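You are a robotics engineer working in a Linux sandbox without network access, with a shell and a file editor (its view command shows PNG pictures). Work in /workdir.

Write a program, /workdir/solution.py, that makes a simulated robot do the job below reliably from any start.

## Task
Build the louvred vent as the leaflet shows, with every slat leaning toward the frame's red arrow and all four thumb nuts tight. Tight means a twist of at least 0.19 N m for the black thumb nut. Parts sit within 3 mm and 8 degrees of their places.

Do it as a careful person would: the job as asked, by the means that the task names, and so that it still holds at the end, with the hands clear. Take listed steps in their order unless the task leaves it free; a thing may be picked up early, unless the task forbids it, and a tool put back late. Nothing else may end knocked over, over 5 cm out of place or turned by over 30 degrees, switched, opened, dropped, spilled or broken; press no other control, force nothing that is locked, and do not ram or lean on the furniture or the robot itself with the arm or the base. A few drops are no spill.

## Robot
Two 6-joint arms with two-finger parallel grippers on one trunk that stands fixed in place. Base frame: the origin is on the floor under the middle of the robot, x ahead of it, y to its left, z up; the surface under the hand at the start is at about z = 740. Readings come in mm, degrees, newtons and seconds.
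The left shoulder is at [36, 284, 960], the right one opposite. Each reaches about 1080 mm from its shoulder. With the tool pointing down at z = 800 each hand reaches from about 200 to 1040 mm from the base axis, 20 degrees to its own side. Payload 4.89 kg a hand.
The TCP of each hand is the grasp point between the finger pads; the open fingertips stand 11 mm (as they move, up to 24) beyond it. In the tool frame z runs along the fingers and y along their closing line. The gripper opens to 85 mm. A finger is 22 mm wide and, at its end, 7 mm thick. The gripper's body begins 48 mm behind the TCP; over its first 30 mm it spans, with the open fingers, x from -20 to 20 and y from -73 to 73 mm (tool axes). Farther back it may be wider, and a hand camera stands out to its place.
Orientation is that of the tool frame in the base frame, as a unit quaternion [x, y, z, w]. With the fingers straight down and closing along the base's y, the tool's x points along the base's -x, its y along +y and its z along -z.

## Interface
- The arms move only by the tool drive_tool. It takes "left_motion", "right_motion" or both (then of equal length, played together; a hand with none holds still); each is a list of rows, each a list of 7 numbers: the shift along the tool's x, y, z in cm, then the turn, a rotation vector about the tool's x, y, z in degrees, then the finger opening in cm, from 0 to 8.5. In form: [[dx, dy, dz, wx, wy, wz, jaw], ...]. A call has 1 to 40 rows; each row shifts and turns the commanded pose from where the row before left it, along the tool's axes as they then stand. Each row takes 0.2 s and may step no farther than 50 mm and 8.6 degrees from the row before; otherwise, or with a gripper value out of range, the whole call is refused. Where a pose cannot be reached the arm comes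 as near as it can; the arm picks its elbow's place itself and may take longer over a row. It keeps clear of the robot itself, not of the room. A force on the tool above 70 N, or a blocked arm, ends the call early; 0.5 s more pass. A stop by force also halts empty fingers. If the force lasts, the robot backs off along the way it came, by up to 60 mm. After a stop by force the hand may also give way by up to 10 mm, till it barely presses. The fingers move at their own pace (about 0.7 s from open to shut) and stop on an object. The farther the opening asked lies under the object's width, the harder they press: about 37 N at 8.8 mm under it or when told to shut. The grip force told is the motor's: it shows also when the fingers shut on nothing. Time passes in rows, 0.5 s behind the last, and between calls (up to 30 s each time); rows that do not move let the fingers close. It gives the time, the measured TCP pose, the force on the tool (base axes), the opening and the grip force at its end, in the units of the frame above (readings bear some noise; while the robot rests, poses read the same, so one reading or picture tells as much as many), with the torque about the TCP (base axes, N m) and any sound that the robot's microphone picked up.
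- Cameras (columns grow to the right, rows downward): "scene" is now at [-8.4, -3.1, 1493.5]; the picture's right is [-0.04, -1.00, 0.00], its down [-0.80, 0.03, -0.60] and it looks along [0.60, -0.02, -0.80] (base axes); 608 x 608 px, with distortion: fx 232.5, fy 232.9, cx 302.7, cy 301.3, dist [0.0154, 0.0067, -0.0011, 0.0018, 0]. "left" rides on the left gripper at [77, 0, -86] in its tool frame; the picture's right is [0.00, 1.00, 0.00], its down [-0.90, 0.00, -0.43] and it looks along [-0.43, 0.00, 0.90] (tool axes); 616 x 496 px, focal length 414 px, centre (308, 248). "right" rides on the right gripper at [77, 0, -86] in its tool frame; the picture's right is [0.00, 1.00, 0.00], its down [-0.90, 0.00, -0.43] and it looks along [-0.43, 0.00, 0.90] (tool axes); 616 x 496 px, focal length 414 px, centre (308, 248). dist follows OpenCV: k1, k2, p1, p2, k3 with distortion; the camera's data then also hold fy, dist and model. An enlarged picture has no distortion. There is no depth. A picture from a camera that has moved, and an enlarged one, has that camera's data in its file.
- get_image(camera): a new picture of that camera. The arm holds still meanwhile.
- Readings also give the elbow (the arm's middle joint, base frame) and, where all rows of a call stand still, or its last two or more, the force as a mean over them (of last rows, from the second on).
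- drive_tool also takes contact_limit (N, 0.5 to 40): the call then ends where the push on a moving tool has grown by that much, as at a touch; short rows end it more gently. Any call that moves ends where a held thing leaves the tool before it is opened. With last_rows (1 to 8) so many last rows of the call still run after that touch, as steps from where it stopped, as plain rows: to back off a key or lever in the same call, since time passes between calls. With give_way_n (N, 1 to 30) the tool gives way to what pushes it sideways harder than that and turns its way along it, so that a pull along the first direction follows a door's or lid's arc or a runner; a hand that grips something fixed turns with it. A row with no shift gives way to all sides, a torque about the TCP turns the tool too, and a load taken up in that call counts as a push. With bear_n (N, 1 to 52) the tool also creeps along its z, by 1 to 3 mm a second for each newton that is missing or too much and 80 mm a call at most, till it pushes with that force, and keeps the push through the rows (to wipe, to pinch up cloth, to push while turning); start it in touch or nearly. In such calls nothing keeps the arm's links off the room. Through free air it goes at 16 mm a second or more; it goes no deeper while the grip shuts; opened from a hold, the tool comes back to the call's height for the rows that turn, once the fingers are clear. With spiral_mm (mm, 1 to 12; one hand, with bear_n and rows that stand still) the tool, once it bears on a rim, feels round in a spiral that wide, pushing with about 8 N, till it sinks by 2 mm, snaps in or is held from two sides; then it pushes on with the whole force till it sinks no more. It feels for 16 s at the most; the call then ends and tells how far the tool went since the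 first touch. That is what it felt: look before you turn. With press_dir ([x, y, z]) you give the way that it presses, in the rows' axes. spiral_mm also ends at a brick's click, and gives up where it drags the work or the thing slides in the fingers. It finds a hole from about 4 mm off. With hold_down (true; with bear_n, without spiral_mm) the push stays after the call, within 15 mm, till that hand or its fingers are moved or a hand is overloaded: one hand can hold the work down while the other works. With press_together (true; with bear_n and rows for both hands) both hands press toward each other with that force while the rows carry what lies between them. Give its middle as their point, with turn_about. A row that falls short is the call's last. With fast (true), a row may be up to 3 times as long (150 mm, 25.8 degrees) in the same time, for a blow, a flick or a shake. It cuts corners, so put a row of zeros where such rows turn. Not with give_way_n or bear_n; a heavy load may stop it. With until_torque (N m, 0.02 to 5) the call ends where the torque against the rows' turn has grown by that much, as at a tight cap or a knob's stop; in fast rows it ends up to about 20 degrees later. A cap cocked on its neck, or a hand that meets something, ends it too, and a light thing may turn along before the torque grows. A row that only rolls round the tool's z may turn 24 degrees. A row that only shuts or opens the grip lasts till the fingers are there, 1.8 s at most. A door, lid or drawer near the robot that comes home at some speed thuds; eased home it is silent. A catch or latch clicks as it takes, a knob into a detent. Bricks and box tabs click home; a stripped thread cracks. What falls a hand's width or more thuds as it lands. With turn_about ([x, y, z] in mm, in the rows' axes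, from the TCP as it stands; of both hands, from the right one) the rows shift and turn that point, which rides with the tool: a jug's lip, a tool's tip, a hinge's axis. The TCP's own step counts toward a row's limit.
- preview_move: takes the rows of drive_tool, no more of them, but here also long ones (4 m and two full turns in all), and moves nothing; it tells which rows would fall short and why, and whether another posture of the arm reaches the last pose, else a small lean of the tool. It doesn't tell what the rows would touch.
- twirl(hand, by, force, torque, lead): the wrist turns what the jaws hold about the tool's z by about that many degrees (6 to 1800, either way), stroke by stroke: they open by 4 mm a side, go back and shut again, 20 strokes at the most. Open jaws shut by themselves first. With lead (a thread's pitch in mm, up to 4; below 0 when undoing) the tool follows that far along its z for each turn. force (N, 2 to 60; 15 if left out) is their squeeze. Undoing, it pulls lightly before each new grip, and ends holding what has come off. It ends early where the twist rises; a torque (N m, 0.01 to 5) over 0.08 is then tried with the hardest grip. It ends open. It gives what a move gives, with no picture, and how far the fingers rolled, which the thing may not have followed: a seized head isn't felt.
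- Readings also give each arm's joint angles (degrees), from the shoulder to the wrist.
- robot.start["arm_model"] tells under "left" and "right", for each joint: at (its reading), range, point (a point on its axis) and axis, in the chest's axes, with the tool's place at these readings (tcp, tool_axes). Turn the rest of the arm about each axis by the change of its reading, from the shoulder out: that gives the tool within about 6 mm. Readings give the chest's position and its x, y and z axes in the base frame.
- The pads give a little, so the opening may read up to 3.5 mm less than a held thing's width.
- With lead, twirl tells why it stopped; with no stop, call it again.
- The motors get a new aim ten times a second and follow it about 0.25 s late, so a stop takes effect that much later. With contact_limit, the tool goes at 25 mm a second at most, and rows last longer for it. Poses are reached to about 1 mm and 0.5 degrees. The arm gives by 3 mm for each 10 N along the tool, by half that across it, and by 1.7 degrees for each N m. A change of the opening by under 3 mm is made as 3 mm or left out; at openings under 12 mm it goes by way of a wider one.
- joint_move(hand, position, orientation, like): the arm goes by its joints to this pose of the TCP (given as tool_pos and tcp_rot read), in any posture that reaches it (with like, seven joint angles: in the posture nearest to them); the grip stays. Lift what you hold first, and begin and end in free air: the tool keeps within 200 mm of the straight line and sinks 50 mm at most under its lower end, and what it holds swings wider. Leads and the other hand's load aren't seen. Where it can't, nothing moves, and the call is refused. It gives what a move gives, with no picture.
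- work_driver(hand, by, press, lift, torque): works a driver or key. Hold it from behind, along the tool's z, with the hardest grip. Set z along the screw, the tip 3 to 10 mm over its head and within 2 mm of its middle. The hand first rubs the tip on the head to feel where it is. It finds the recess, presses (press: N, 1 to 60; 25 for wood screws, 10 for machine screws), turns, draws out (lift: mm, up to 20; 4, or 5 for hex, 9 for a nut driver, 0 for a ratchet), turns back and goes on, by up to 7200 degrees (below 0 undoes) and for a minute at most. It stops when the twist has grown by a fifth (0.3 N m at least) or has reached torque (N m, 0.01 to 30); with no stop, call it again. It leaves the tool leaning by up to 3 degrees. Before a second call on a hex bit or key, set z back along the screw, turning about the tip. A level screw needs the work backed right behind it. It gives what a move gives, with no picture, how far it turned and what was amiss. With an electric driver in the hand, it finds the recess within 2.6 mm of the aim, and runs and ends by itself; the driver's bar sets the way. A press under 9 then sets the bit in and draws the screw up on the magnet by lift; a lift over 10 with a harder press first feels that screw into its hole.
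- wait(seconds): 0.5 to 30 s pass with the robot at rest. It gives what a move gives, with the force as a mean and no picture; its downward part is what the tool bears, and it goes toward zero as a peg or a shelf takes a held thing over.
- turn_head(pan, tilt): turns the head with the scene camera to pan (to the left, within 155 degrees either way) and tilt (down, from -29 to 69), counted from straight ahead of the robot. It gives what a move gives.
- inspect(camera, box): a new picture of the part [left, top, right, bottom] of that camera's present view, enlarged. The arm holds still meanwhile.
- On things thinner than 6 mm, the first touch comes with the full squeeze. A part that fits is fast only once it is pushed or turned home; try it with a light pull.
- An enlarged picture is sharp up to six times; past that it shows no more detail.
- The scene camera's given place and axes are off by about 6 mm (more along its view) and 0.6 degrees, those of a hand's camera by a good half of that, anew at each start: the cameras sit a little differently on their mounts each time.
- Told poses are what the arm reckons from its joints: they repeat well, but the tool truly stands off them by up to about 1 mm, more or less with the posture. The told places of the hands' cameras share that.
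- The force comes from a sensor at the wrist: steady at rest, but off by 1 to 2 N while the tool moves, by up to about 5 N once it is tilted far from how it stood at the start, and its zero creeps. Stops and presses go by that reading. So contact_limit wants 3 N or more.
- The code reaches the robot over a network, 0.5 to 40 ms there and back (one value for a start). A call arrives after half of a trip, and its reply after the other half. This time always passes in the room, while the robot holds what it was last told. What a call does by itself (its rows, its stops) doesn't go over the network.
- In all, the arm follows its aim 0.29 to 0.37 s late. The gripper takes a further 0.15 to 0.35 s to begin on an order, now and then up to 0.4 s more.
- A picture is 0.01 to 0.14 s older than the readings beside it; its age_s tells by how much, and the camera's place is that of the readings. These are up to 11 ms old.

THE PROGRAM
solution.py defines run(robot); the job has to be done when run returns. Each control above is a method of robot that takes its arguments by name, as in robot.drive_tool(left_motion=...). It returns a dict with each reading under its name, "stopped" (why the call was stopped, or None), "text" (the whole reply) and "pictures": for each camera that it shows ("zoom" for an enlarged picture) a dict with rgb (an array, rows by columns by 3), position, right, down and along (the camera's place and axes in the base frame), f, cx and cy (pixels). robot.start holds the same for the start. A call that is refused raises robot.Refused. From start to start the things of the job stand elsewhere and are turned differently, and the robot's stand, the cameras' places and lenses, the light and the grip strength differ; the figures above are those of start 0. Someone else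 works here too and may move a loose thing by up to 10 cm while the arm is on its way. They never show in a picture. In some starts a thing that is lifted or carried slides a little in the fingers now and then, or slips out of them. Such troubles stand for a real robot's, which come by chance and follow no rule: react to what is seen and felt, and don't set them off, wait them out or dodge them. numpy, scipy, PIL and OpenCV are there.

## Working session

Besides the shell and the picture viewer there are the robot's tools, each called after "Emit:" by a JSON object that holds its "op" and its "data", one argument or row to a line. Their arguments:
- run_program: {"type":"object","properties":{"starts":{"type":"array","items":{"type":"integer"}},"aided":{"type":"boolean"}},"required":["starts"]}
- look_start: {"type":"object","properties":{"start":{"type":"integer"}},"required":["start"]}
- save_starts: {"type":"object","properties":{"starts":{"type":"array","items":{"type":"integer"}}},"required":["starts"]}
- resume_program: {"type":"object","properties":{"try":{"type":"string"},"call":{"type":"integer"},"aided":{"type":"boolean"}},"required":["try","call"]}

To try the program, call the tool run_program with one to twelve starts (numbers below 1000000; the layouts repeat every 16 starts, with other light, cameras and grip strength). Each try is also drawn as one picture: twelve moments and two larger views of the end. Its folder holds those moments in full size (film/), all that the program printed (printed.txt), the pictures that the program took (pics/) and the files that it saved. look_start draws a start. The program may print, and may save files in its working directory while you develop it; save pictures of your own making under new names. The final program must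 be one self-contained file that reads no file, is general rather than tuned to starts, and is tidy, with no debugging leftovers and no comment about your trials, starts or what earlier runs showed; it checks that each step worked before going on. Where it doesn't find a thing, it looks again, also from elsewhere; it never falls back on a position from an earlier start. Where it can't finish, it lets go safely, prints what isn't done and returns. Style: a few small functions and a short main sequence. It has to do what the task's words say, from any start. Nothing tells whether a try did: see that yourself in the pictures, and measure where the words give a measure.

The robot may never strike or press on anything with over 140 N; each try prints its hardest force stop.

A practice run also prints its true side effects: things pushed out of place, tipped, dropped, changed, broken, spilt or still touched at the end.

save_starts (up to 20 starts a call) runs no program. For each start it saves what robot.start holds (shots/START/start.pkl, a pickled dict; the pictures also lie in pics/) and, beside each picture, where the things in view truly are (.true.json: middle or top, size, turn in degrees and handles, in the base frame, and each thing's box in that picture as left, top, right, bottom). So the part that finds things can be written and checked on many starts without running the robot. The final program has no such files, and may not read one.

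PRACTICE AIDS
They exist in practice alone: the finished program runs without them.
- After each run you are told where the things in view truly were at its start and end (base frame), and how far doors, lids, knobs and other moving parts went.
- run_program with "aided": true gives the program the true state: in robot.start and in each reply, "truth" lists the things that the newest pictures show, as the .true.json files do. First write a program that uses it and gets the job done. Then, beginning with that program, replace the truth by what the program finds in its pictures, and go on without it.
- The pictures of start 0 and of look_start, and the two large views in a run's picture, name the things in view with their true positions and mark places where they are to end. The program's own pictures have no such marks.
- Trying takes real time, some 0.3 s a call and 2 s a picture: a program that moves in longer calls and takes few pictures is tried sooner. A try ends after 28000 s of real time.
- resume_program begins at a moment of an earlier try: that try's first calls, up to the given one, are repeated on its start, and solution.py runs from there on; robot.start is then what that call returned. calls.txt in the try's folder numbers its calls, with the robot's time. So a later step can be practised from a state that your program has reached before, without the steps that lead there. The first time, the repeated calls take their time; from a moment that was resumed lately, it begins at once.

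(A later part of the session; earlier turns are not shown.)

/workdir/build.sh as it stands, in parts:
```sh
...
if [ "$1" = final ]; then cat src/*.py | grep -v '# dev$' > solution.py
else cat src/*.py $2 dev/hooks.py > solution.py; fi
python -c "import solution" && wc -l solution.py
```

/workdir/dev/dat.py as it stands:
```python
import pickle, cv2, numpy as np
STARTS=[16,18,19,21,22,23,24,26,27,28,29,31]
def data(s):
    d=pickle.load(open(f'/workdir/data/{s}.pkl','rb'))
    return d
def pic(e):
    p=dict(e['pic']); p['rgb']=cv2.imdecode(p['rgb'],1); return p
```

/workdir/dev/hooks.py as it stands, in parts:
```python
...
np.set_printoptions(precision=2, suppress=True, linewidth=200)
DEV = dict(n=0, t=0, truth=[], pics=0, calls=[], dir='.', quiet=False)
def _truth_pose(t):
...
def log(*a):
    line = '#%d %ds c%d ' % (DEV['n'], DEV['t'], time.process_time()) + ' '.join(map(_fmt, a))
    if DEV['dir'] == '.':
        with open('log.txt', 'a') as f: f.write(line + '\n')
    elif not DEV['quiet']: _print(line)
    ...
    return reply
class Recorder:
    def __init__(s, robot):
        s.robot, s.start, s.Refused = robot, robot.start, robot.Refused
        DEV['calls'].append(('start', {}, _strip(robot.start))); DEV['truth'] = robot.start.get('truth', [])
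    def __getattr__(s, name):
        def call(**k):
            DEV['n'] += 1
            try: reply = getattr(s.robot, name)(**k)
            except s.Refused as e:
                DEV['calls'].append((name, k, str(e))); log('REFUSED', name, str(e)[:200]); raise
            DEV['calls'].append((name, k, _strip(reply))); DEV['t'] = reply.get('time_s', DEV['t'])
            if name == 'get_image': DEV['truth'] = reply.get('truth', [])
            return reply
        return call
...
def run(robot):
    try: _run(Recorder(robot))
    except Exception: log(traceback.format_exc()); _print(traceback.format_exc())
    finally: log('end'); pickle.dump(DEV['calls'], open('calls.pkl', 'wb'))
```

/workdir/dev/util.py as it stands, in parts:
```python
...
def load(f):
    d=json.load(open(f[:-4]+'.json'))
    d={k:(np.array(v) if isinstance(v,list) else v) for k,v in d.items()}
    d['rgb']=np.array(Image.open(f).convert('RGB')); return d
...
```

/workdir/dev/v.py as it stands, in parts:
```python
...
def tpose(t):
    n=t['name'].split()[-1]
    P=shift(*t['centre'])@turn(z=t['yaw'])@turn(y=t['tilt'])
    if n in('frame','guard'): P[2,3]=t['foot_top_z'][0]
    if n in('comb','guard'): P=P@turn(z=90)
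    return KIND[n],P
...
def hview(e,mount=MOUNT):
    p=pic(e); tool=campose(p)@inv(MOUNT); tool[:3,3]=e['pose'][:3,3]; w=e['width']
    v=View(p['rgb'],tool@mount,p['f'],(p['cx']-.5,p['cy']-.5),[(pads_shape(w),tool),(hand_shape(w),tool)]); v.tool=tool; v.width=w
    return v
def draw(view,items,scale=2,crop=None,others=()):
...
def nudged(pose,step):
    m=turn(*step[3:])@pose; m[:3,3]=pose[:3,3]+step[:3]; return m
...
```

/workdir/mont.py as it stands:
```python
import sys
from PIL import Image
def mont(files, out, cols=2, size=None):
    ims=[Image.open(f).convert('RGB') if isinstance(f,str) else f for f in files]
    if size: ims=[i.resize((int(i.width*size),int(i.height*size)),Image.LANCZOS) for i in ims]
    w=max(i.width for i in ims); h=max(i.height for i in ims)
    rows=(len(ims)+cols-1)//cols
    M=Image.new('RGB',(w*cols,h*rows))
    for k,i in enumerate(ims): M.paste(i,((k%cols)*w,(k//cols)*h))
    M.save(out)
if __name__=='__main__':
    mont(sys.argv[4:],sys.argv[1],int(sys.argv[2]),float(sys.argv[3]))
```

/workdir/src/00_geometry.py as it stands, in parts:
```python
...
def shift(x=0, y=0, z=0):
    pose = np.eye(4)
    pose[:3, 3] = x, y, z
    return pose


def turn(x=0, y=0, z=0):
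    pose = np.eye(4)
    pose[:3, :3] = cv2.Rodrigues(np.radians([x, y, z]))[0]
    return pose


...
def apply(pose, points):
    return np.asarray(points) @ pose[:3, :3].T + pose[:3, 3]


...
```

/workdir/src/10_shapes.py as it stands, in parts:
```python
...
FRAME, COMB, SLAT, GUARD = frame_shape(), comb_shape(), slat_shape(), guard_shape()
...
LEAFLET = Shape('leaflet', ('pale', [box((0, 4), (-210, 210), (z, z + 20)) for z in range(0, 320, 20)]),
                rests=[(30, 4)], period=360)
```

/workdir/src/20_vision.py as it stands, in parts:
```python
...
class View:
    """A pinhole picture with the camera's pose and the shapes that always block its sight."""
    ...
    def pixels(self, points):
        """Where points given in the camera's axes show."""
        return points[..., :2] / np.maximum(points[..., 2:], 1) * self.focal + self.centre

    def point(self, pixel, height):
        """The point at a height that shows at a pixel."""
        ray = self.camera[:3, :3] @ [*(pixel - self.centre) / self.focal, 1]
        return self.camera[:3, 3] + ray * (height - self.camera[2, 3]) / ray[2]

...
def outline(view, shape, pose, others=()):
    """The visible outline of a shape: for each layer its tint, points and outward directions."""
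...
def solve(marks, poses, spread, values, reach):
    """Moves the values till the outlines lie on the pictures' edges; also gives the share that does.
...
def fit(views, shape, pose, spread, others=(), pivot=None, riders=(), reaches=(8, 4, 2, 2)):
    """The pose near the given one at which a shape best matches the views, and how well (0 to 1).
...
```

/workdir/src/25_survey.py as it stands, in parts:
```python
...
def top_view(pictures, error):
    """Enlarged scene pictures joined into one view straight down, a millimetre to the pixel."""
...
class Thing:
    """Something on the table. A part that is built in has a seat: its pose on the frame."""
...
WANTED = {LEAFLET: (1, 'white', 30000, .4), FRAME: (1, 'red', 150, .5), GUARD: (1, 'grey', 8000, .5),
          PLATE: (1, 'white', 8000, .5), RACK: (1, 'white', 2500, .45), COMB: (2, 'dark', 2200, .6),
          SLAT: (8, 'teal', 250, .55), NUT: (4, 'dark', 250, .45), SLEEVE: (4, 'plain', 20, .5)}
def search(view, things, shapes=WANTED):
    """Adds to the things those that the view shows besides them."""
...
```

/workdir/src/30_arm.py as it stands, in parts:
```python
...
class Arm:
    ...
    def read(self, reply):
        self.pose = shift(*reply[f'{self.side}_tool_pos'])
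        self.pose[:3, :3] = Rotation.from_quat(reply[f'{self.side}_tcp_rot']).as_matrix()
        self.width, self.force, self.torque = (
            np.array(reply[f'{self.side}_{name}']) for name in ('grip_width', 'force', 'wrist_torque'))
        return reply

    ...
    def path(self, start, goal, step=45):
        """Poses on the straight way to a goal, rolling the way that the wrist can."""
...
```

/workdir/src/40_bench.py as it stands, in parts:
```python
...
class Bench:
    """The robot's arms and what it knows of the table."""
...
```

View /workdir/start0/pics/000_scene.png

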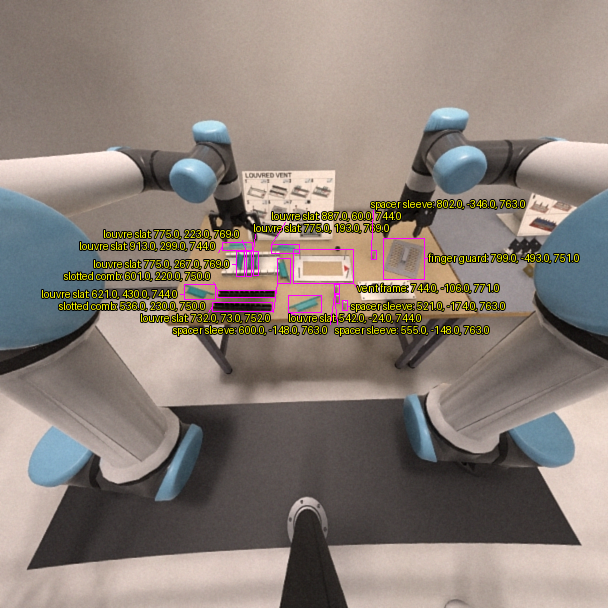

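```bash
cd /workdir && ls runs/ runs/013_start1 runs/013_start4 && cat runs/013_start1/log.txt && ls pics tmp | head -100; nproc; free -g
```

```text
runs/:
002_start0
003_start0
004_start0
005_start0
005_start16
005_start32
006_start0
007_start0
008_start0
009_start2
010_start13
010_start29
010_start45
011_start13
011_start29
012_start16
012_start18
012_start19
012_start21
012_start22
012_start23
012_start24
012_start26
012_start27
012_start28
012_start29
012_start31
013_start1
013_start4

runs/013_start1:
calls.pkl
calls.txt
film
film.png
log.txt
pics
printed.txt
solution.py
v0017_calibration.jpg
v0024_calibration.jpg
v0034_survey.jpg
v0036_inspect.jpg
v0038_last.jpg
v0045_lineup.jpg
v0047_lineup.jpg
v0052_lowered.jpg
v0056_seat.jpg
v0058_inspect.jpg
v0069_survey.jpg
v0071_inspect.jpg
v0082_survey.jpg
v0084_inspect.jpg
v0095_survey.jpg

runs/013_start4:
calls.pkl
calls.txt
film
film.png
log.txt
pics
printed.txt
solution.py
v0017_calibration.jpg
v0024_calibration.jpg
v0034_survey.jpg
v0036_inspect.jpg
v0047_survey.jpg
v0049_inspect.jpg
v0060_survey.jpg
v0062_inspect.jpg
v0073_survey.jpg
#17 21s c3 calibrated left [-1.92 -0.68 -1.03  0.04 -0.17 -0.28  3.65  1.76  0.03 -0.    0.   -0.42] 0.86
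#24 38s c4 calibrated right [-1.1  -0.53 -0.74  0.1   0.13  0.02  0.45 -0.19  0.06 -0.    0.   -0.03] 0.88
#34 43s c16 found frame [724.8 -79.7 740.1] yaw -89.9 tilt 0.0 pitch 0.0 m0.54 (true [ 0.2 -0.3 -0.1] y-90 t0)
#34 43s c16 found leaflet [960.  -92.1 744. ] yaw -0.8 tilt 30.0 pitch 0.0 m0.61
#34 43s c16 found guard [ 887.4 -448.1  740. ] yaw 70.5 tilt -0.0 pitch -0.0 m0.63 (true [-7.4  3.1 -0. ] y161 t0)
#34 43s c16 found pin plate [ 598.3 -358.   740. ] yaw 0.2 tilt -0.0 pitch 0.0 m0.52
#34 43s c16 found rack [774.2 215.5 740. ] yaw 0.4 tilt -0.0 pitch -0.0 m0.60
#34 43s c16 found comb [632.3 254.9 750. ] yaw 177.8 tilt 0.0 pitch 0.0 m0.90 (true [7.7 2.1 0. ] y-92 t0)
#34 43s c16 found comb [573.2 167.1 750. ] yaw 1.1 tilt -0.0 pitch -0.0 m0.85 (true [8.8 0.9 0. ] y-89 t0)
#34 43s c16 found slat [536.4  -8.7 743.1] yaw -109.0 tilt 65.4 pitch 0.3 m0.92 (true [ 7.6 -0.3  0.9] y-109 t66)
#34 43s c16 found slat [911.1 336.3 743.9] yaw 165.4 tilt 68.2 pitch -0.3 m0.90 (true [-2.1 -2.3  0.1] y165 t66)
#34 43s c16 found slat [726.7 431.  742.5] yaw 23.8 tilt 64.4 pitch -0.2 m0.89 (true [3.3 0.  1.5] y23 t66)
#34 43s c16 found slat [770.7 134.1 769.4] yaw -89.8 tilt 2.2 pitch 0.2 m0.88 (true [ 4.3 -1.1 -0.4] y-90 t3)
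#34 43s c16 found slat [771.4 103.9 769.5] yaw -89.8 tilt 2.6 pitch 0.1 m0.87 (true [ 3.6 -0.9 -0.5] y-90 t3)
#34 43s c16 found slat [770.4 194.7 768.7] yaw -89.5 tilt 0.1 pitch 0.0 m0.84 (true [ 4.6 -1.7  0.3] y-90 t3)
#34 43s c16 found slat [774.3 224.9 769.5] yaw -89.5 tilt -1.0 pitch 0.1 m0.83 (true [ 0.7 -1.9 -0.5] y-90 t3)
#34 43s c16 found slat [783.4 301.3 758.3] yaw 90.1 tilt 5.5 pitch -0.5 m0.76 (true [-8.4 -4.3 10.7] y90 t3)
#34 43s c16 found nut [ 832.1 -291.6  748. ] yaw 0.1 tilt 0.0 pitch 0.0 m0.85
#34 43s c16 found nut [ 524.1 -179.4  748. ] yaw -0.1 tilt 0.0 pitch 0.0 m0.79
#34 43s c16 found nut [ 517.7 -457.4  748. ] yaw -0.0 tilt 0.0 pitch 0.0 m0.70
#34 43s c16 found nut [ 482.4 -269.3  748. ] yaw -0.2 tilt 0.0 pitch 0.0 m0.69
#34 43s c16 found sleeve [ 548.8 -550.   763. ] yaw -0.2 tilt -0.0 pitch 0.0 m0.65 (true [ 9.2 -6.   0. ] y111 t0)
#34 43s c16 found sleeve [585.7 -62.  763. ] yaw 0.3 tilt -0.0 pitch -0.0 m0.63 (true [ 9.3 -1.   0. ] y-132 t0)
#34 43s c16 found sleeve [1183.5  135.2  747. ] yaw -175.0 tilt 90.0 pitch 0.0 m0.63
#34 43s c16 found sleeve [843.7 -72.8 763. ] yaw 0.6 tilt -0.0 pitch 0.0 m0.60 (true [ 1.3 -0.2 -0. ] y29 t0)
#34 43s c16 ===== comb [  0. -58.  12.]
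#34 43s c16 plans [0.20 0.20] comb [632.3 254.9 750. ] yaw 177.8 tilt 0.0 pitch 0.0 m0.90 (true [7.7 2.1 0. ] y-92 t0)
#36 58s c17 inspect comb [639.4 257.1 749.1] yaw 178.0 tilt -0.5 pitch -0.2 (true [ 0.6 -0.1  0.9] y-92 t0) 0.58
#36 58s c17 plan 0.21 [[-0.17  0.06 21.05] 34 False]
#38 62s c18 last look comb [639.2 257.  749.1] yaw 177.9 tilt -0.5 pitch -0.1 (true [0.8 0.  0.9] y-92 t0) 0.72
#41 69s c18 at grip [-0.17  0.75  0.47] [ 0.  -0.5  0.8]
#42 71s c18 gripped 21.8 [-0.5 -0.3  1.1]
#45 80s c19 hold [-0.29 -0.19  3.02] [-0.36 -4.68 -0.42] 0.62 21.8
#45 80s c19 frame [-0.41  0.52  0.  ] [-0.    0.   -0.08] 0.70
#47 81s c19 hold [ 0.42 -0.07  0.9 ] [-0.06  0.03 -0.04] 0.64 21.8
#47 81s c19 frame [0.6  0.19 0.  ] [0.   0.   0.11] 0.71
#49 83s c19 above [-0.53 -0.54  0.35] [ 0.05  0.05 -0.29]
#51 91s c19 lowered, short by 1.12 [-0.4 -2.8  2.1] [ 0.46 -0.04  0.04]
#52 91s c19 hold [ 0.32  0.21 -3.64] [0.08 4.37 0.35] 0.69 21.8
#56 98s c19 frame [ 0.01  0.32 -0.01] [-0.   0.  -0.1] 0.83
#56 98s c20 seat comb [ 0.6   0.41 -0.96] [-0.03 -0.4  -0.06] 0.83 comb [667.6 -78.3 751.1] yaw -0.1 tilt -0.4 pitch -0.0 (true [-0.6 -0.7  0.9] y90 t0)
#56 98s c20 ===== comb [ 0. 58. 12.]
#56 98s c20 plans [0.20] comb [573.2 167.1 750. ] yaw 1.1 tilt -0.0 pitch -0.0 m0.85 (true [8.8 0.9 0. ] y-89 t0)
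#58 100s c20 inspect comb [580.4 174.  749.1] yaw 0.6 tilt 179.8 pitch 0.4 (true [ 1.6 -6.   0.9] y-89 t0) 0.55
#58 100s c20 plan 1.71 [[  0.08  30.15 -20.84] 34 False]
#59 107s c21 stopped [582.4 198.9 875.1] [-0.1 -5.7 -4.6] 50.3 stopped in row 24 (left hand): the arm was blocked (hand on something outside); the comman
#59 107s c21 PRINT the left hand was stopped on its way: stopped in row 24 (left hand): the arm was blocked (hand on something outside); the commanded pose is now the measured one
#69 116s c24 survey [[leaflet 1] [frame 1] [guard 1] [pin plate 1] [rack 1] [comb 1] [slat 8] [nut 4] [sleeve 4]]
#69 116s c24 plans [0.20] comb [573.2 167.1 750. ] yaw 1.1 tilt -0.0 pitch -0.0 m0.87 (true [8.8 0.9 0. ] y-89 t0)
#71 124s c25 inspect comb [580.4 174.3 750.3] yaw 0.5 tilt 179.8 pitch 0.1 (true [ 1.6 -6.3 -0.3] y-89 t0) 0.54
#71 124s c25 plan 1.71 [[  0.07  30.03 -21.01] 34 False]
#72 129s c25 stopped [577.9 195.8 872.7] [-1.3 -4.8 -4.2] 50.3 stopped in row 18 (left hand): the arm was blocked (hand on something outside); the comman
#72 129s c25 PRINT the left hand was stopped on its way: stopped in row 18 (left hand): the arm was blocked (hand on something outside); the commanded pose is now the measured one
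#82 137s c27 survey [[leaflet 1] [frame 1] [guard 1] [pin plate 1] [rack 1] [comb 1] [slat 8] [nut 4] [sleeve 4]]
#82 137s c27 plans [0.20] comb [573.2 167.1 750. ] yaw 1.1 tilt -0.0 pitch -0.0 m0.87 (true [8.8 0.9 0. ] y-89 t0)
#84 143s c29 inspect comb [580.5 174.2 750.2] yaw 0.5 tilt 179.8 pitch -0.1 (true [ 1.5 -6.2 -0.2] y-89 t0) 0.55
#84 143s c29 plan 1.71 [[  0.07  29.98 -21.09] 34 False]
#85 150s c29 stopped [581.  195.4 879.6] [ 0.7 -3.  -1.4] 50.3 stopped in row 19 (left hand): the arm was blocked (hand on something outside); the comman
#85 150s c29 PRINT the left hand was stopped on its way: stopped in row 19 (left hand): the arm was blocked (hand on something outside); the commanded pose is now the measured one
#95 156s c32 survey [[leaflet 1] [frame 1] [guard 1] [pin plate 1] [rack 1] [comb 1] [slat 8] [nut 4] [sleeve 4]]
#95 156s c32 end
pics:

tmp:
a.png
b.png
c.png
errors.pkl
found16.pkl
found18.pkl
found19.pkl
found21.pkl
found22.pkl
found23.pkl
found24.pkl
found26.pkl
found27.pkl
found28.pkl
found29.pkl
found31.pkl
mounts.pkl
o1
o2
prof
top16.png
top18.png
top19.png
top21.png
top22.png
top23.png
top24.png
top26.png
top27.png
top28.png
top29.png
top31.png
2
               total        used        free      shared  buff/cache   available
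Mem:               3           0           3           0           0           3
Swap:              0           0           0
```

View /workdir/runs/013_start1/v0034_survey.jpg

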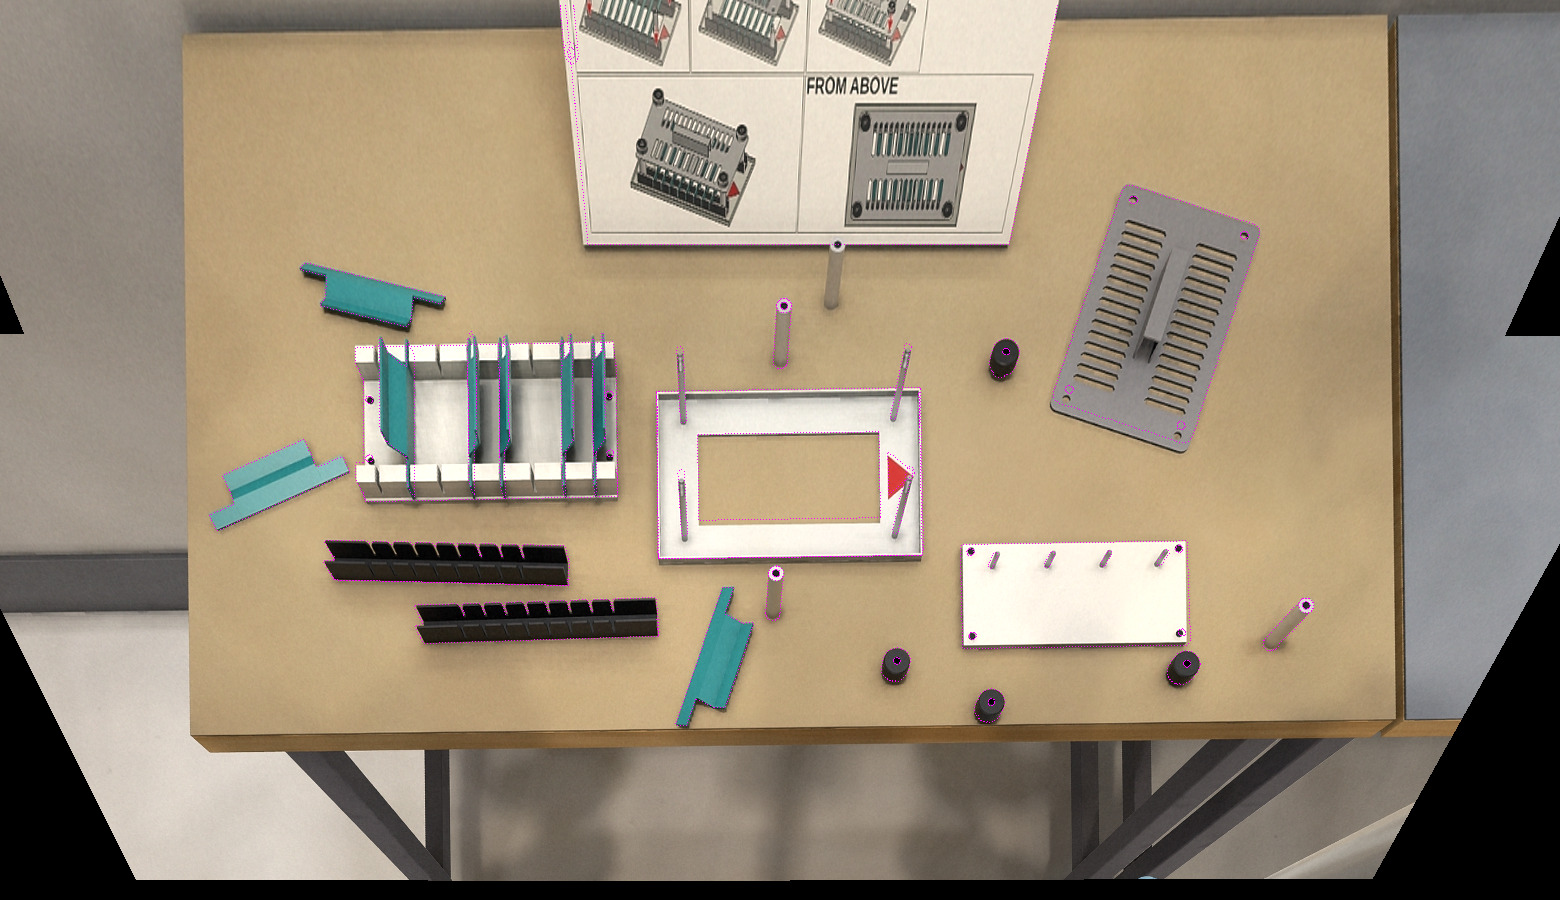

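```bash
cd /workdir && cat runs/013_start1/printed.txt; cat runs/013_start1/calls.txt | head -30; ls runs/013_start1/pics | head -40; cat runs/013_start1/pics/001_scene.json; cat dev/t9.py; cat dev/collect.py | head -70
```

```text
#59 the left hand was stopped on its way: stopped in row 24 (left hand): the arm was blocked (hand on something outside); the commanded pose is now the measured one
#72 the left hand was stopped on its way: stopped in row 18 (left hand): the arm was blocked (hand on something outside); the commanded pose is now the measured one
#85 the left hand was stopped on its way: stopped in row 19 (left hand): the arm was blocked (hand on something outside); the commanded pose is now the measured one
1 3.2 s drive_tool
2 5.7 s drive_tool
3 6.8 s turn_head
4 6.8 s get_image
5 6.8 s inspect
6 6.8 s inspect
7 6.9 s inspect
8 6.9 s inspect
9 6.9 s inspect
10 7.0 s inspect
11 7.0 s inspect
12 14.0 s drive_tool
13 14.0 s get_image
14 18.8 s drive_tool
15 18.8 s get_image
16 21.7 s drive_tool
17 21.7 s get_image
18 26.4 s drive_tool
19 30.3 s drive_tool
20 30.3 s get_image
21 34.2 s drive_tool
22 34.3 s get_image
23 38.0 s drive_tool
24 38.0 s get_image
25 42.0 s drive_tool
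26 43.0 s turn_head
27 43.0 s get_image
28 43.1 s inspect
29 43.1 s inspect
30 43.1 s inspect
000_left.json
000_left.png
000_right.json
000_right.png
000_scene.json
000_scene.png
005_scene.json
005_scene.png
006_zoom.json
006_zoom.png
007_zoom.json
007_zoom.png
008_zoom.json
008_zoom.png
009_zoom.json
009_zoom.png
010_zoom.json
010_zoom.png
011_zoom.json
011_zoom.png
012_zoom.json
012_zoom.png
015_left.json
015_left.png
017_left.json
017_left.png
020_left.json
020_left.png
024_right.json
024_right.png
026_right.json
026_right.png
029_right.json
029_right.png
033_scene.json
033_scene.png
034_zoom.json
034_zoom.png
035_zoom.json
035_zoom.png
from v import *
import v as V
E=pickle.load(open('tmp/errors.pkl','rb'))
S=[int(a) for a in sys.argv[1:]] or STARTS; V.DEBUG=len(S)==1
for s in S:
    d=data(s); v=top_view([pic(e) for e in d['log'] if e['tag']=='zoom'],E[s])
    t=time.time(); things=[]; search(v,things); print(s,len(things),'%.1fs'%(time.time()-t))
    T=[tpose(t) for t in d['things']]
    for th in things:
        c=[(norm(P[:3,3]-th.pose[:3,3]),norm(turn_of(inv(P)@th.pose)) if k is SLAT else np.degrees(np.arccos(min(1,abs(P[:3,2]@th.pose[:3,2]))))) for k,P in T if k is th.shape]
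        e=np.array(min(c)) if c else None
        if len(S)==1 or th.match<.62 or (e is not None and (e[0]>2.5 or e[1]>6)) or th.shape is LEAFLET or (th.shape in(NUT,COMB) and th.pose[2,2]<.9): print('  ',desc(*th),'%.2f'%th.match,e)
    draw(v,things,1).save(f'tmp/top{s}.png')
    pickle.dump([(t.shape.name,t.pose) for t in things],open(f'tmp/found{s}.pkl','wb'))
import numpy as np, cv2, pickle
from scipy.spatial.transform import Rotation
np.set_printoptions(precision=2, suppress=True, linewidth=170)
def shift(x=0,y=0,z=0):
    T=np.eye(4); T[:3,3]=x,y,z; return T
def turn(x=0,y=0,z=0):
    T=np.eye(4); T[:3,:3]=Rotation.from_rotvec([x,y,z],degrees=True).as_matrix(); return T
def rotvec(T): return Rotation.from_matrix(T[:3,:3]).as_rotvec(degrees=True)
inv=np.linalg.inv; norm=np.linalg.norm
DOWN=turn(y=180)
def tip(w): return np.sqrt(57.5**2-(w/2-5.7)**2)-33.2
def wrap(a): return (a+180)%360-180
def lean_yaw(T):
    ax=np.cross([0,0,-1.],T[:3,2]); s=norm(ax)
    lean=ax/max(s,1e-9)*np.degrees(np.arctan2(s,-T[2,2]))
    return lean, rotvec(turn(*-lean)@T@DOWN)[2]
MOUNT=shift(76.8,0,-86.2)@turn(y=-25.5)@turn(z=90)
class Arm:
    def __init__(s,robot,side):
        s.robot=robot; s.side=side; s.sign=1 if side=='left' else -1; s.read(robot.start); s.jaw=min(85,s.width)
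    def read(s,r):
        s.r=r; h=s.side
        s.pose=shift(*r[h+'_tool_pos']); s.pose[:3,:3]=Rotation.from_quat(r[h+'_tcp_rot']).as_matrix()
        s.force=np.array(r[h+'_force']); s.torque=np.array(r[h+'_wrist_torque']); s.width=r[h+'_grip_width']; s.q=np.array(r[h+'_joint angles']); s.gf=r[h+'_grasp_force']
        return r
    def posture(s,T):
        w=T[:3,3]-242*T[:3,2]-[60,420*s.sign,960]
        az=np.arctan2(w[1],w[0])+s.sign*np.arcsin(min(1,134/np.hypot(*w[:2])))
        n=np.array([-np.sin(az),np.cos(az),0]); a=np.cross(T[:3,2],n); bend=norm(a); a/=bend
        return norm(w+134*s.sign*n-100*a), np.degrees(np.arctan2(-T[:3,1]@a,-T[:3,0]@a)), np.degrees(az), bend
    def reaches(s,T):
        d,roll,az,bend=s.posture(T); return 200<d<808 and abs(roll)<168 and bend>.3
    def drive(s,rows,**k):
        return s.read(s.robot.drive_tool(**{s.side+'_motion':[[float(x) for x in r] for r in rows]},**k))
    def path(s,A,B,step):
        (l0,y0),(l1,y1)=lean_yaw(A),lean_yaw(B)
        a,b=s.posture(A),s.posture(B); guess=b[1]+b[2]-a[1]-a[2]
        dy=guess+wrap(y1-y0-guess)
        n=int(np.ceil(max(1e-6,norm(B[:3,3]-A[:3,3])/step,(abs(dy)+norm(l1-l0))/8.4)))
        return [shift(*(A[:3,3]*(1-t)+B[:3,3]*t))@turn(*(l0+t*(l1-l0)))@turn(z=y0+t*dy)@DOWN for t in np.arange(1,n+1)/n]
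    def move(s,*goals,step=40,jaw=None,**k):
        if jaw is not None: s.jaw=jaw
        P=[s.pose]
        for g in goals: P+=s.path(P[-1],g,step)
        rows=[[*(D[:3,3]/10),*rotvec(D),s.jaw/10] for D in (inv(a)@b for a,b in zip(P,P[1:]))]
        for i in range(0,len(rows),40):
            r=s.drive(rows[i:i+40],**k)
            if r['stopped']: break
        return r
    def settle(s,T):
        for i in range(3):
            d=T[:3,3]-s.pose[:3,3]; w=rotvec(T@inv(s.pose))
            d=np.round(d)*(abs(d)>.6); w=np.round(w*2)/2*(abs(w)>.33)
            if not d.any() and not w.any(): break
            R=s.pose[:3,:3].T; s.drive([[*(R@d/10),*(R@w),s.jaw/10]])
    def grip(s,jaw,n=1):
        s.jaw=jaw; return s.drive([[0,0,0,0,0,0,jaw/10]]*n)
    def pic(s): return s.robot.get_image(camera=s.side)['pictures'][s.side]
    def show(s,tag=''):
        extra={k:v for k,v in s.r.items() if not k.startswith(('left','right','chest','head','text','time','pict','stopped','truth'))}
        print(tag,s.side[0],'p',s.pose[:3,3],'F',s.force,'T',s.torque,'w',s.width,'gf',s.gf,'t',s.r['time_s'],s.r['stopped'] or '',extra or '')
def scene_zoom(robot,pt,half=50):
    p=robot.start['pictures']['scene']; d=np.array(pt)-p['position']
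    u=p['cx']+p['f']*(d@p['right'])/(d@p['along']); v=p['cy']+p['f']*(d@p['down'])/(d@p['along'])
    return robot.inspect(camera='scene',box=[int(u-half),int(v-half),int(u+half),int(v+half)])
def run(robot):
    L=Arm(robot,'left'); R=Arm(robot,'right'); log=[]; things={}
    def note(r,tag,A=None,t=None):
        p=list(r['pictures'].values())[0]
        for x in r['truth']: things.setdefault((x['name'],round(x['centre'][0]/3),round(x['centre'][1]/3)),x)cat: runs/013_start1/pics/001_scene.json: No such file or directory
```

```bash
cd /workdir && python - <<'E'
import re
s=open('dev/hooks.py').read()
s=s.replace("""            DEV['n'] += 1
""","""            DEV['states'][DEV['n']] = _state()
            DEV['n'] += 1
""")
s=s.replace("dir='.', quiet=False)","dir='.', quiet=False, states={}, bench=None)")
s=s.replace("class Recorder:","""_init = Bench.__init__
def _init2(self, robot):
    _init(self, robot); DEV['bench'] = self
Bench.__init__ = _init2
def _state():
    b = DEV['bench']
    if b is None: return None
    return dict(things=[(t.shape.name, {k: v for k, v in vars(t).items() if k != 'shape'}) for t in b.things], error=b.scene_error,
                arms=[dict(mount=a.mount, jaw=a.jaw, hold=a.hold, load=b.things.index(a.load) if a.load in b.things else None, pose=a.pose, width=a.width) for a in b.arms])
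def _restore(b, st):
    kinds = {s.name: s for s in WANTED}; b.things = []
    for name, d in st['things']:
        t = Thing(kinds[name], d['pose']); vars(t).update(d); b.things.append(t)
    b.scene_error = st['error']
    for a, d in zip(b.arms, st['arms']):
        a.mount, a.jaw, a.hold, a.load = d['mount'], d['jaw'], d['hold'], None if d['load'] is None else b.things[d['load']]
class Recorder:""")
s=s.replace("pickle.dump(DEV['calls'], open('calls.pkl', 'wb'))","DEV['states'][DEV['n']] = _state(); pickle.dump(DEV['calls'], open('calls.pkl', 'wb')); pickle.dump(DEV['states'], open('states.pkl', 'wb'))")
open('dev/hooks.py','w').write(s)
E
cat > dev/r.py <<'E'
from v import *
import v as V, json
exec(compile(open('/workdir/dev/hooks.py').read(),'hooks','exec'),V.__dict__)
from v import *
from v import _restore,_fmt,_truth_pose,_print
print=_print
V.DEV['dir']='/workdir/tmp'
class Run:
    def __init__(s,name):
        s.dir=glob.glob(f'/workdir/runs/{name}')[0]; s.calls=pickle.load(open(s.dir+'/calls.pkl','rb'))
        s.states=pickle.load(open(s.dir+'/states.pkl','rb')) if os.path.exists(s.dir+'/states.pkl') else {}
        files=sorted(glob.glob(s.dir+'/pics/*.png'),key=lambda f:int(os.path.basename(f).split('_')[0])); files=[f for f in files if not os.path.basename(f).startswith('000_')]
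        idx=[i for i,c in enumerate(s.calls) if i and isinstance(c[2],dict) and c[2]['pictures']]
        s.files=dict(zip(idx,files[-len(idx):])) if len(idx)<=len(files) else dict(zip(idx,files))
        s.log=open(s.dir+'/log.txt').read().split('\n')
    def picture(s,n):
        p=dict(list(s.calls[n][2]['pictures'].values())[0]); p['rgb']=cv2.imread(s.files[n])[...,::-1].copy(); return p
    def reading(s,n):
        while not(isinstance(s.calls[n][2],dict) and 'left_tool_pos' in s.calls[n][2]): n-=1
        return s.calls[n][2]
    def truth(s,n): return s.calls[n][2].get('truth',[])
    def tiles(s,n):
        while s.calls[n][0]!='inspect' or s.calls[n][1]['camera']!='scene': n-=1
        a=n
        while s.calls[a-1][0]=='inspect': a-=1
        return [s.picture(i) for i in range(a,n+1)],a-1
    def bench(s,n,after=False):
        """state just before call n's reply is used"""
        class R:
            start=s.reading(n)
            def get_image(_,camera): return dict(pictures={camera:s.picture(n)})
        b=Bench(R()); _restore(b,s.states[n if after else n-1]); V.DEV['truth']=s.truth(n); V.DEV['n']=n
        return b
    def view(s,n):
        b=s.bench(n); arm=b.arms[s.calls[n][1]['camera']=='right']; return b,arm,arm.view()
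    def find(s,tag): return [int(l.split()[0][1:]) for l in s.log if l.startswith('#') and ' '.join(l.split()[3:]).startswith(tag)]
E
cat > dev/t10.py <<'E'
from r import *
sets=[]
for s in STARTS:
    d=data(s); sets.append((s,[pic(e) for e in d['log'] if e['tag']=='zoom'],d['things']))
for n in '013_start1','013_start4':
    r=Run(n); t,a=r.tiles(34); sets.append((int(n[9:]),t,r.truth(a)))
out={}
for s,tiles,truth in sets:
    v=top_view(tiles,np.eye(4)); out[s]=(v.rgb.clip(0,255).astype('u1'),v.camera,v.focal,v.centre,truth)
pickle.dump(out,open('tmp/tops.pkl','wb'))
E
python dev/t10.py; python -c "
import pickle; print(list(pickle.load(open('tmp/mounts.pkl','rb')).items())[:2])"; cat dev/t8.py
```

```text
[((16, 'left'), array([[-2.46982801e-05, -9.01500591e-01, -4.32777870e-01,
         7.74558177e+01],
       [ 9.99991722e-01,  1.73860876e-03, -3.67868834e-03,
         3.15255026e-01],
       [ 4.06877110e-03, -4.32774378e-01,  9.01493085e-01,
        -8.72696326e+01],
       [ 0.00000000e+00,  0.00000000e+00,  0.00000000e+00,
         1.00000000e+00]])), ((16, 'right'), array([[ 2.34031901e-03, -9.02927174e-01, -4.29787204e-01,
         7.93712118e+01],
       [ 9.99960414e-01, -1.57647945e-03,  8.75706040e-03,
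         1.32044915e+00],
       [-8.58453850e-03, -4.29790685e-01,  9.02887741e-01,
        -8.89659974e+01],
       [ 0.00000000e+00,  0.00000000e+00,  0.00000000e+00,
         1.00000000e+00]]))]
from v import *
def top(s):
    d=data(s); v=top_view([pic(e) for e in d['log'] if e['tag']=='zoom'],np.eye(4))
    items=[tpose(t) for t in d['things']]; items=[(k,p) for k,p in items if k in(FRAME,GUARD,COMB)]
    x=np.zeros(6); C=v.camera
    for reach in (30,20,16,8,4,2,2):
        v.camera=nudged(C,x)
        x,q=solve([(v,outline(v,k,p)) for k,p in items],lambda x:[inv(nudged(C,x))@p for k,p in items],[6,6,6,.6,.6,.6],x,reach)
    v.camera=nudged(C,x); v.error=v.camera@inv(C); print(s,x,q); return d,v
def rect(v,T,hx,hy,res=.4):
    X,Y=np.meshgrid(np.arange(hx,-hx,-res),np.arange(hy,-hy,-res),indexing='ij')
    im=cv2.remap(v.rgb,v.pixels(apply(inv(v.camera)@T,np.stack([X,Y,0*X],-1))).astype('f4'),None,cv2.INTER_LINEAR).clip(0,255).astype('u1')
    for k in range(-400,401,20):
        r=int(round((hx-k)/res)); c=int(round((hy-k)/res))
        if 0<=r<im.shape[0]: im[r,::5]=(255,0,0); cv2.putText(im,str(k),(0,r),0,.35,(0,0,255))
        if 0<=c<im.shape[1]: im[::5,c]=(255,0,0); cv2.putText(im,str(k),(c,10),0,.35,(0,0,255))
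    return Image.fromarray(im)
def bp(v,px,z):
    d=v.camera[:3,:3]@[*((np.array(px)-v.centre)/v.focal),1]; return v.camera[:3,3]+d*(z-v.camera[2,3])/d[2]
if __name__=='__main__':
    E={}
    for s in STARTS: d,v=top(s); E[s]=v.error
    pickle.dump(E,open('tmp/errors.pkl','wb'))
    d,v=top(29); Image.fromarray(v.rgb.clip(0,255).astype('u1')).save('tmp/a.png')
```

```bash
cd /workdir && cat > dev/t11.py <<'E'
from r import *
T=pickle.load(open('tmp/tops.pkl','rb')); M=pickle.load(open('tmp/mounts.pkl','rb')); F={}
for s in STARTS:
    d=data(s); P=[tpose(t)[1] for t in d['things'] if 'frame' in t['name']][0]
    vs=[hview(e,M[s,e['side']]) for e in d['log'] if e['tag']=='cal']
    F[s],m=fit(vs,FRAME,P,(2,2,.05,.02,.02,1)); print(s,m,(F[s]-P)[:3,3])
for n in '013_start1','013_start4':
    r=Run(n); l=[x for x in r.log if 'found frame' in x][0]; import re
    a=list(map(float,re.findall(r'-?\d+\.\d*',l)[:4])); F[int(n[9:])]=shift(*a[:3])@turn(z=a[3])
pickle.dump(F,open('tmp/frames.pkl','wb'))
E
python dev/t11.py
cat > dev/t12.py <<'E'
from r import *
T=pickle.load(open('tmp/tops.pkl','rb')); F=pickle.load(open('tmp/frames.pkl','rb')); E=pickle.load(open('tmp/errors.pkl','rb'))
grid=np.array([(x,y,740) for x in(450,700,950) for y in(-550,0,450)])
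ims=[]
for s,(rgb,cam,f,c,truth) in T.items():
    v=View(rgb,cam,f,c)
    if s not in E:
        items=[tpose(t) for t in truth]; items=[(k,p) for k,p in items if k in(FRAME,GUARD,COMB,SLAT)]
        x=np.zeros(6); C=v.camera
        for reach in (30,20,16,8,4,2,2):
            v.camera=nudged(C,x)
            x,q=solve([(v,outline(v,k,p)) for k,p in items],lambda x:[inv(nudged(C,x))@p for k,p in items],[6,6,6,.6,.6,.6],x,reach)
        E[s]=nudged(C,x)@inv(C); v.camera=cam; print(x,q); pickle.dump(E,open('tmp/errors.pkl','wb'))
    things=[]; search(v,things,[LEAFLET,FRAME]); first=things[-1].pose
    def err(e):
        t=View(rgb,E[s]@cam,f,c); u=View(rgb,e@cam,f,c)
        return np.array([norm(u.point(t.pixels(apply(inv(t.camera),g)),740)-g) for g in grid]).max().round(1)
    out=[err(np.eye(4)),err(F[s]@inv(first))]
    for spread in (6,6,9,.5,.5,.5),(.01,.01,6,.5,.5,.5):
        pivot=cam@turn(x=42)
        pose,m=fit([v],FRAME,first,spread,pivot=pivot); out+=[(err(F[s]@inv(pose)),round(m,2))]
    t=View(rgb,E[s]@cam,f,c)
    print(s,things[-1].match.round(2),*out,'true',fit([t],FRAME,F[s],(1,1,.1,.1,.1,.1))[1].round(2),pivot[:3,2])
    ims.append(draw(t,[(FRAME,F[s])],2,crop=(600,500)))
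mont_=Image.new('RGB',(1800,1000))
for i,im in enumerate(ims[-6:]): mont_.paste(im,(i%3*600,i//3*500))
mont_.save('tmp/a.png')
E
python dev/t12.py | sed 's/np.float64//g'
```

```text
16 0.6998455443733836 [-0.11  0.58  0.02]
18 0.7465388370543239 [ 0.3  -0.37  0.03]
19 0.8217154886439862 [-0.17 -0.25  0.03]
21 0.7301098300169444 [-0.45 -0.22  0.03]
22 0.7996638005261633 [0.07 0.38 0.02]
23 0.8135668864828862 [ 0.65 -0.34  0.07]
24 0.8008320103951331 [ 0.78 -0.52  0.07]
26 0.7640710420588024 [-0.47  0.37  0.08]
27 0.8036547218777998 [0.11 0.11 0.05]
28 0.7900439691603688 [-0.21 -0.35  0.06]
29 0.784867512082604 [0.3  1.12 0.05]
31 0.6340289303402451 [-0.02 -0.28 -0.01]
16 0.58 18.3 1340.8 ((1338.2), (0.07)) ((1338.8), (0.07)) true 0.72 [ 0.67 -0.   -0.74]
18 0.64 11.6 3.7 ((13.5), (0.7)) ((3.8), (0.74)) true 0.73 [ 0.67 -0.   -0.74]
19 0.77 11.1 8.4 ((10.6), (0.77)) ((9.2), (0.77)) true 0.7 [ 0.67 -0.   -0.74]
21 0.54 12.7 7.8 ((10.4), (0.7)) ((8.8), (0.71)) true 0.71 [ 0.67 -0.   -0.74]
22 0.75 18.7 13.9 ((10.6), (0.78)) ((12.8), (0.76)) true 0.74 [ 0.67 -0.   -0.74]
23 0.73 20.9 3.1 ((12.5), (0.72)) ((2.5), (0.73)) true 0.75 [ 0.67 -0.   -0.74]
24 0.71 7.3 3.5 ((14.1), (0.72)) ((3.3), (0.73)) true 0.72 [ 0.67 -0.   -0.74]
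26 0.58 10.3 5.3 ((11.6), (0.74)) ((13.3), (0.71)) true 0.57 [ 0.67 -0.   -0.74]
27 0.51 12.8 6.2 ((19.4), (0.69)) ((5.2), (0.7)) true 0.7 [ 0.67 -0.   -0.74]
28 0.63 44.9 1381.4 ((1381.9), (0.15)) ((1380.7), (0.15)) true 0.8 [ 0.67 -0.   -0.74]
29 0.73 13.3 3.7 ((10.7), (0.7)) ((3.1), (0.74)) true 0.73 [ 0.67 -0.   -0.74]
31 0.7 20.3 4.8 ((14.1), (0.74)) ((5.4), (0.73)) true 0.71 [ 0.67 -0.   -0.74]
[10.58 -4.57 -6.46  0.1  -0.09 -0.74] 0.7527486996938358
1 0.53 21.8 7.6 ((12.1), (0.71)) ((3.2), (0.73)) true 0.71 [ 0.67 -0.   -0.74]
[ 3.34  3.04 -0.7  -0.42  0.42 -0.38] 0.7536205391206429
4 0.53 20.3 11.0 ((21.5), (0.75)) ((9.9), (0.74)) true 0.73 [ 0.67 -0.   -0.74]
```

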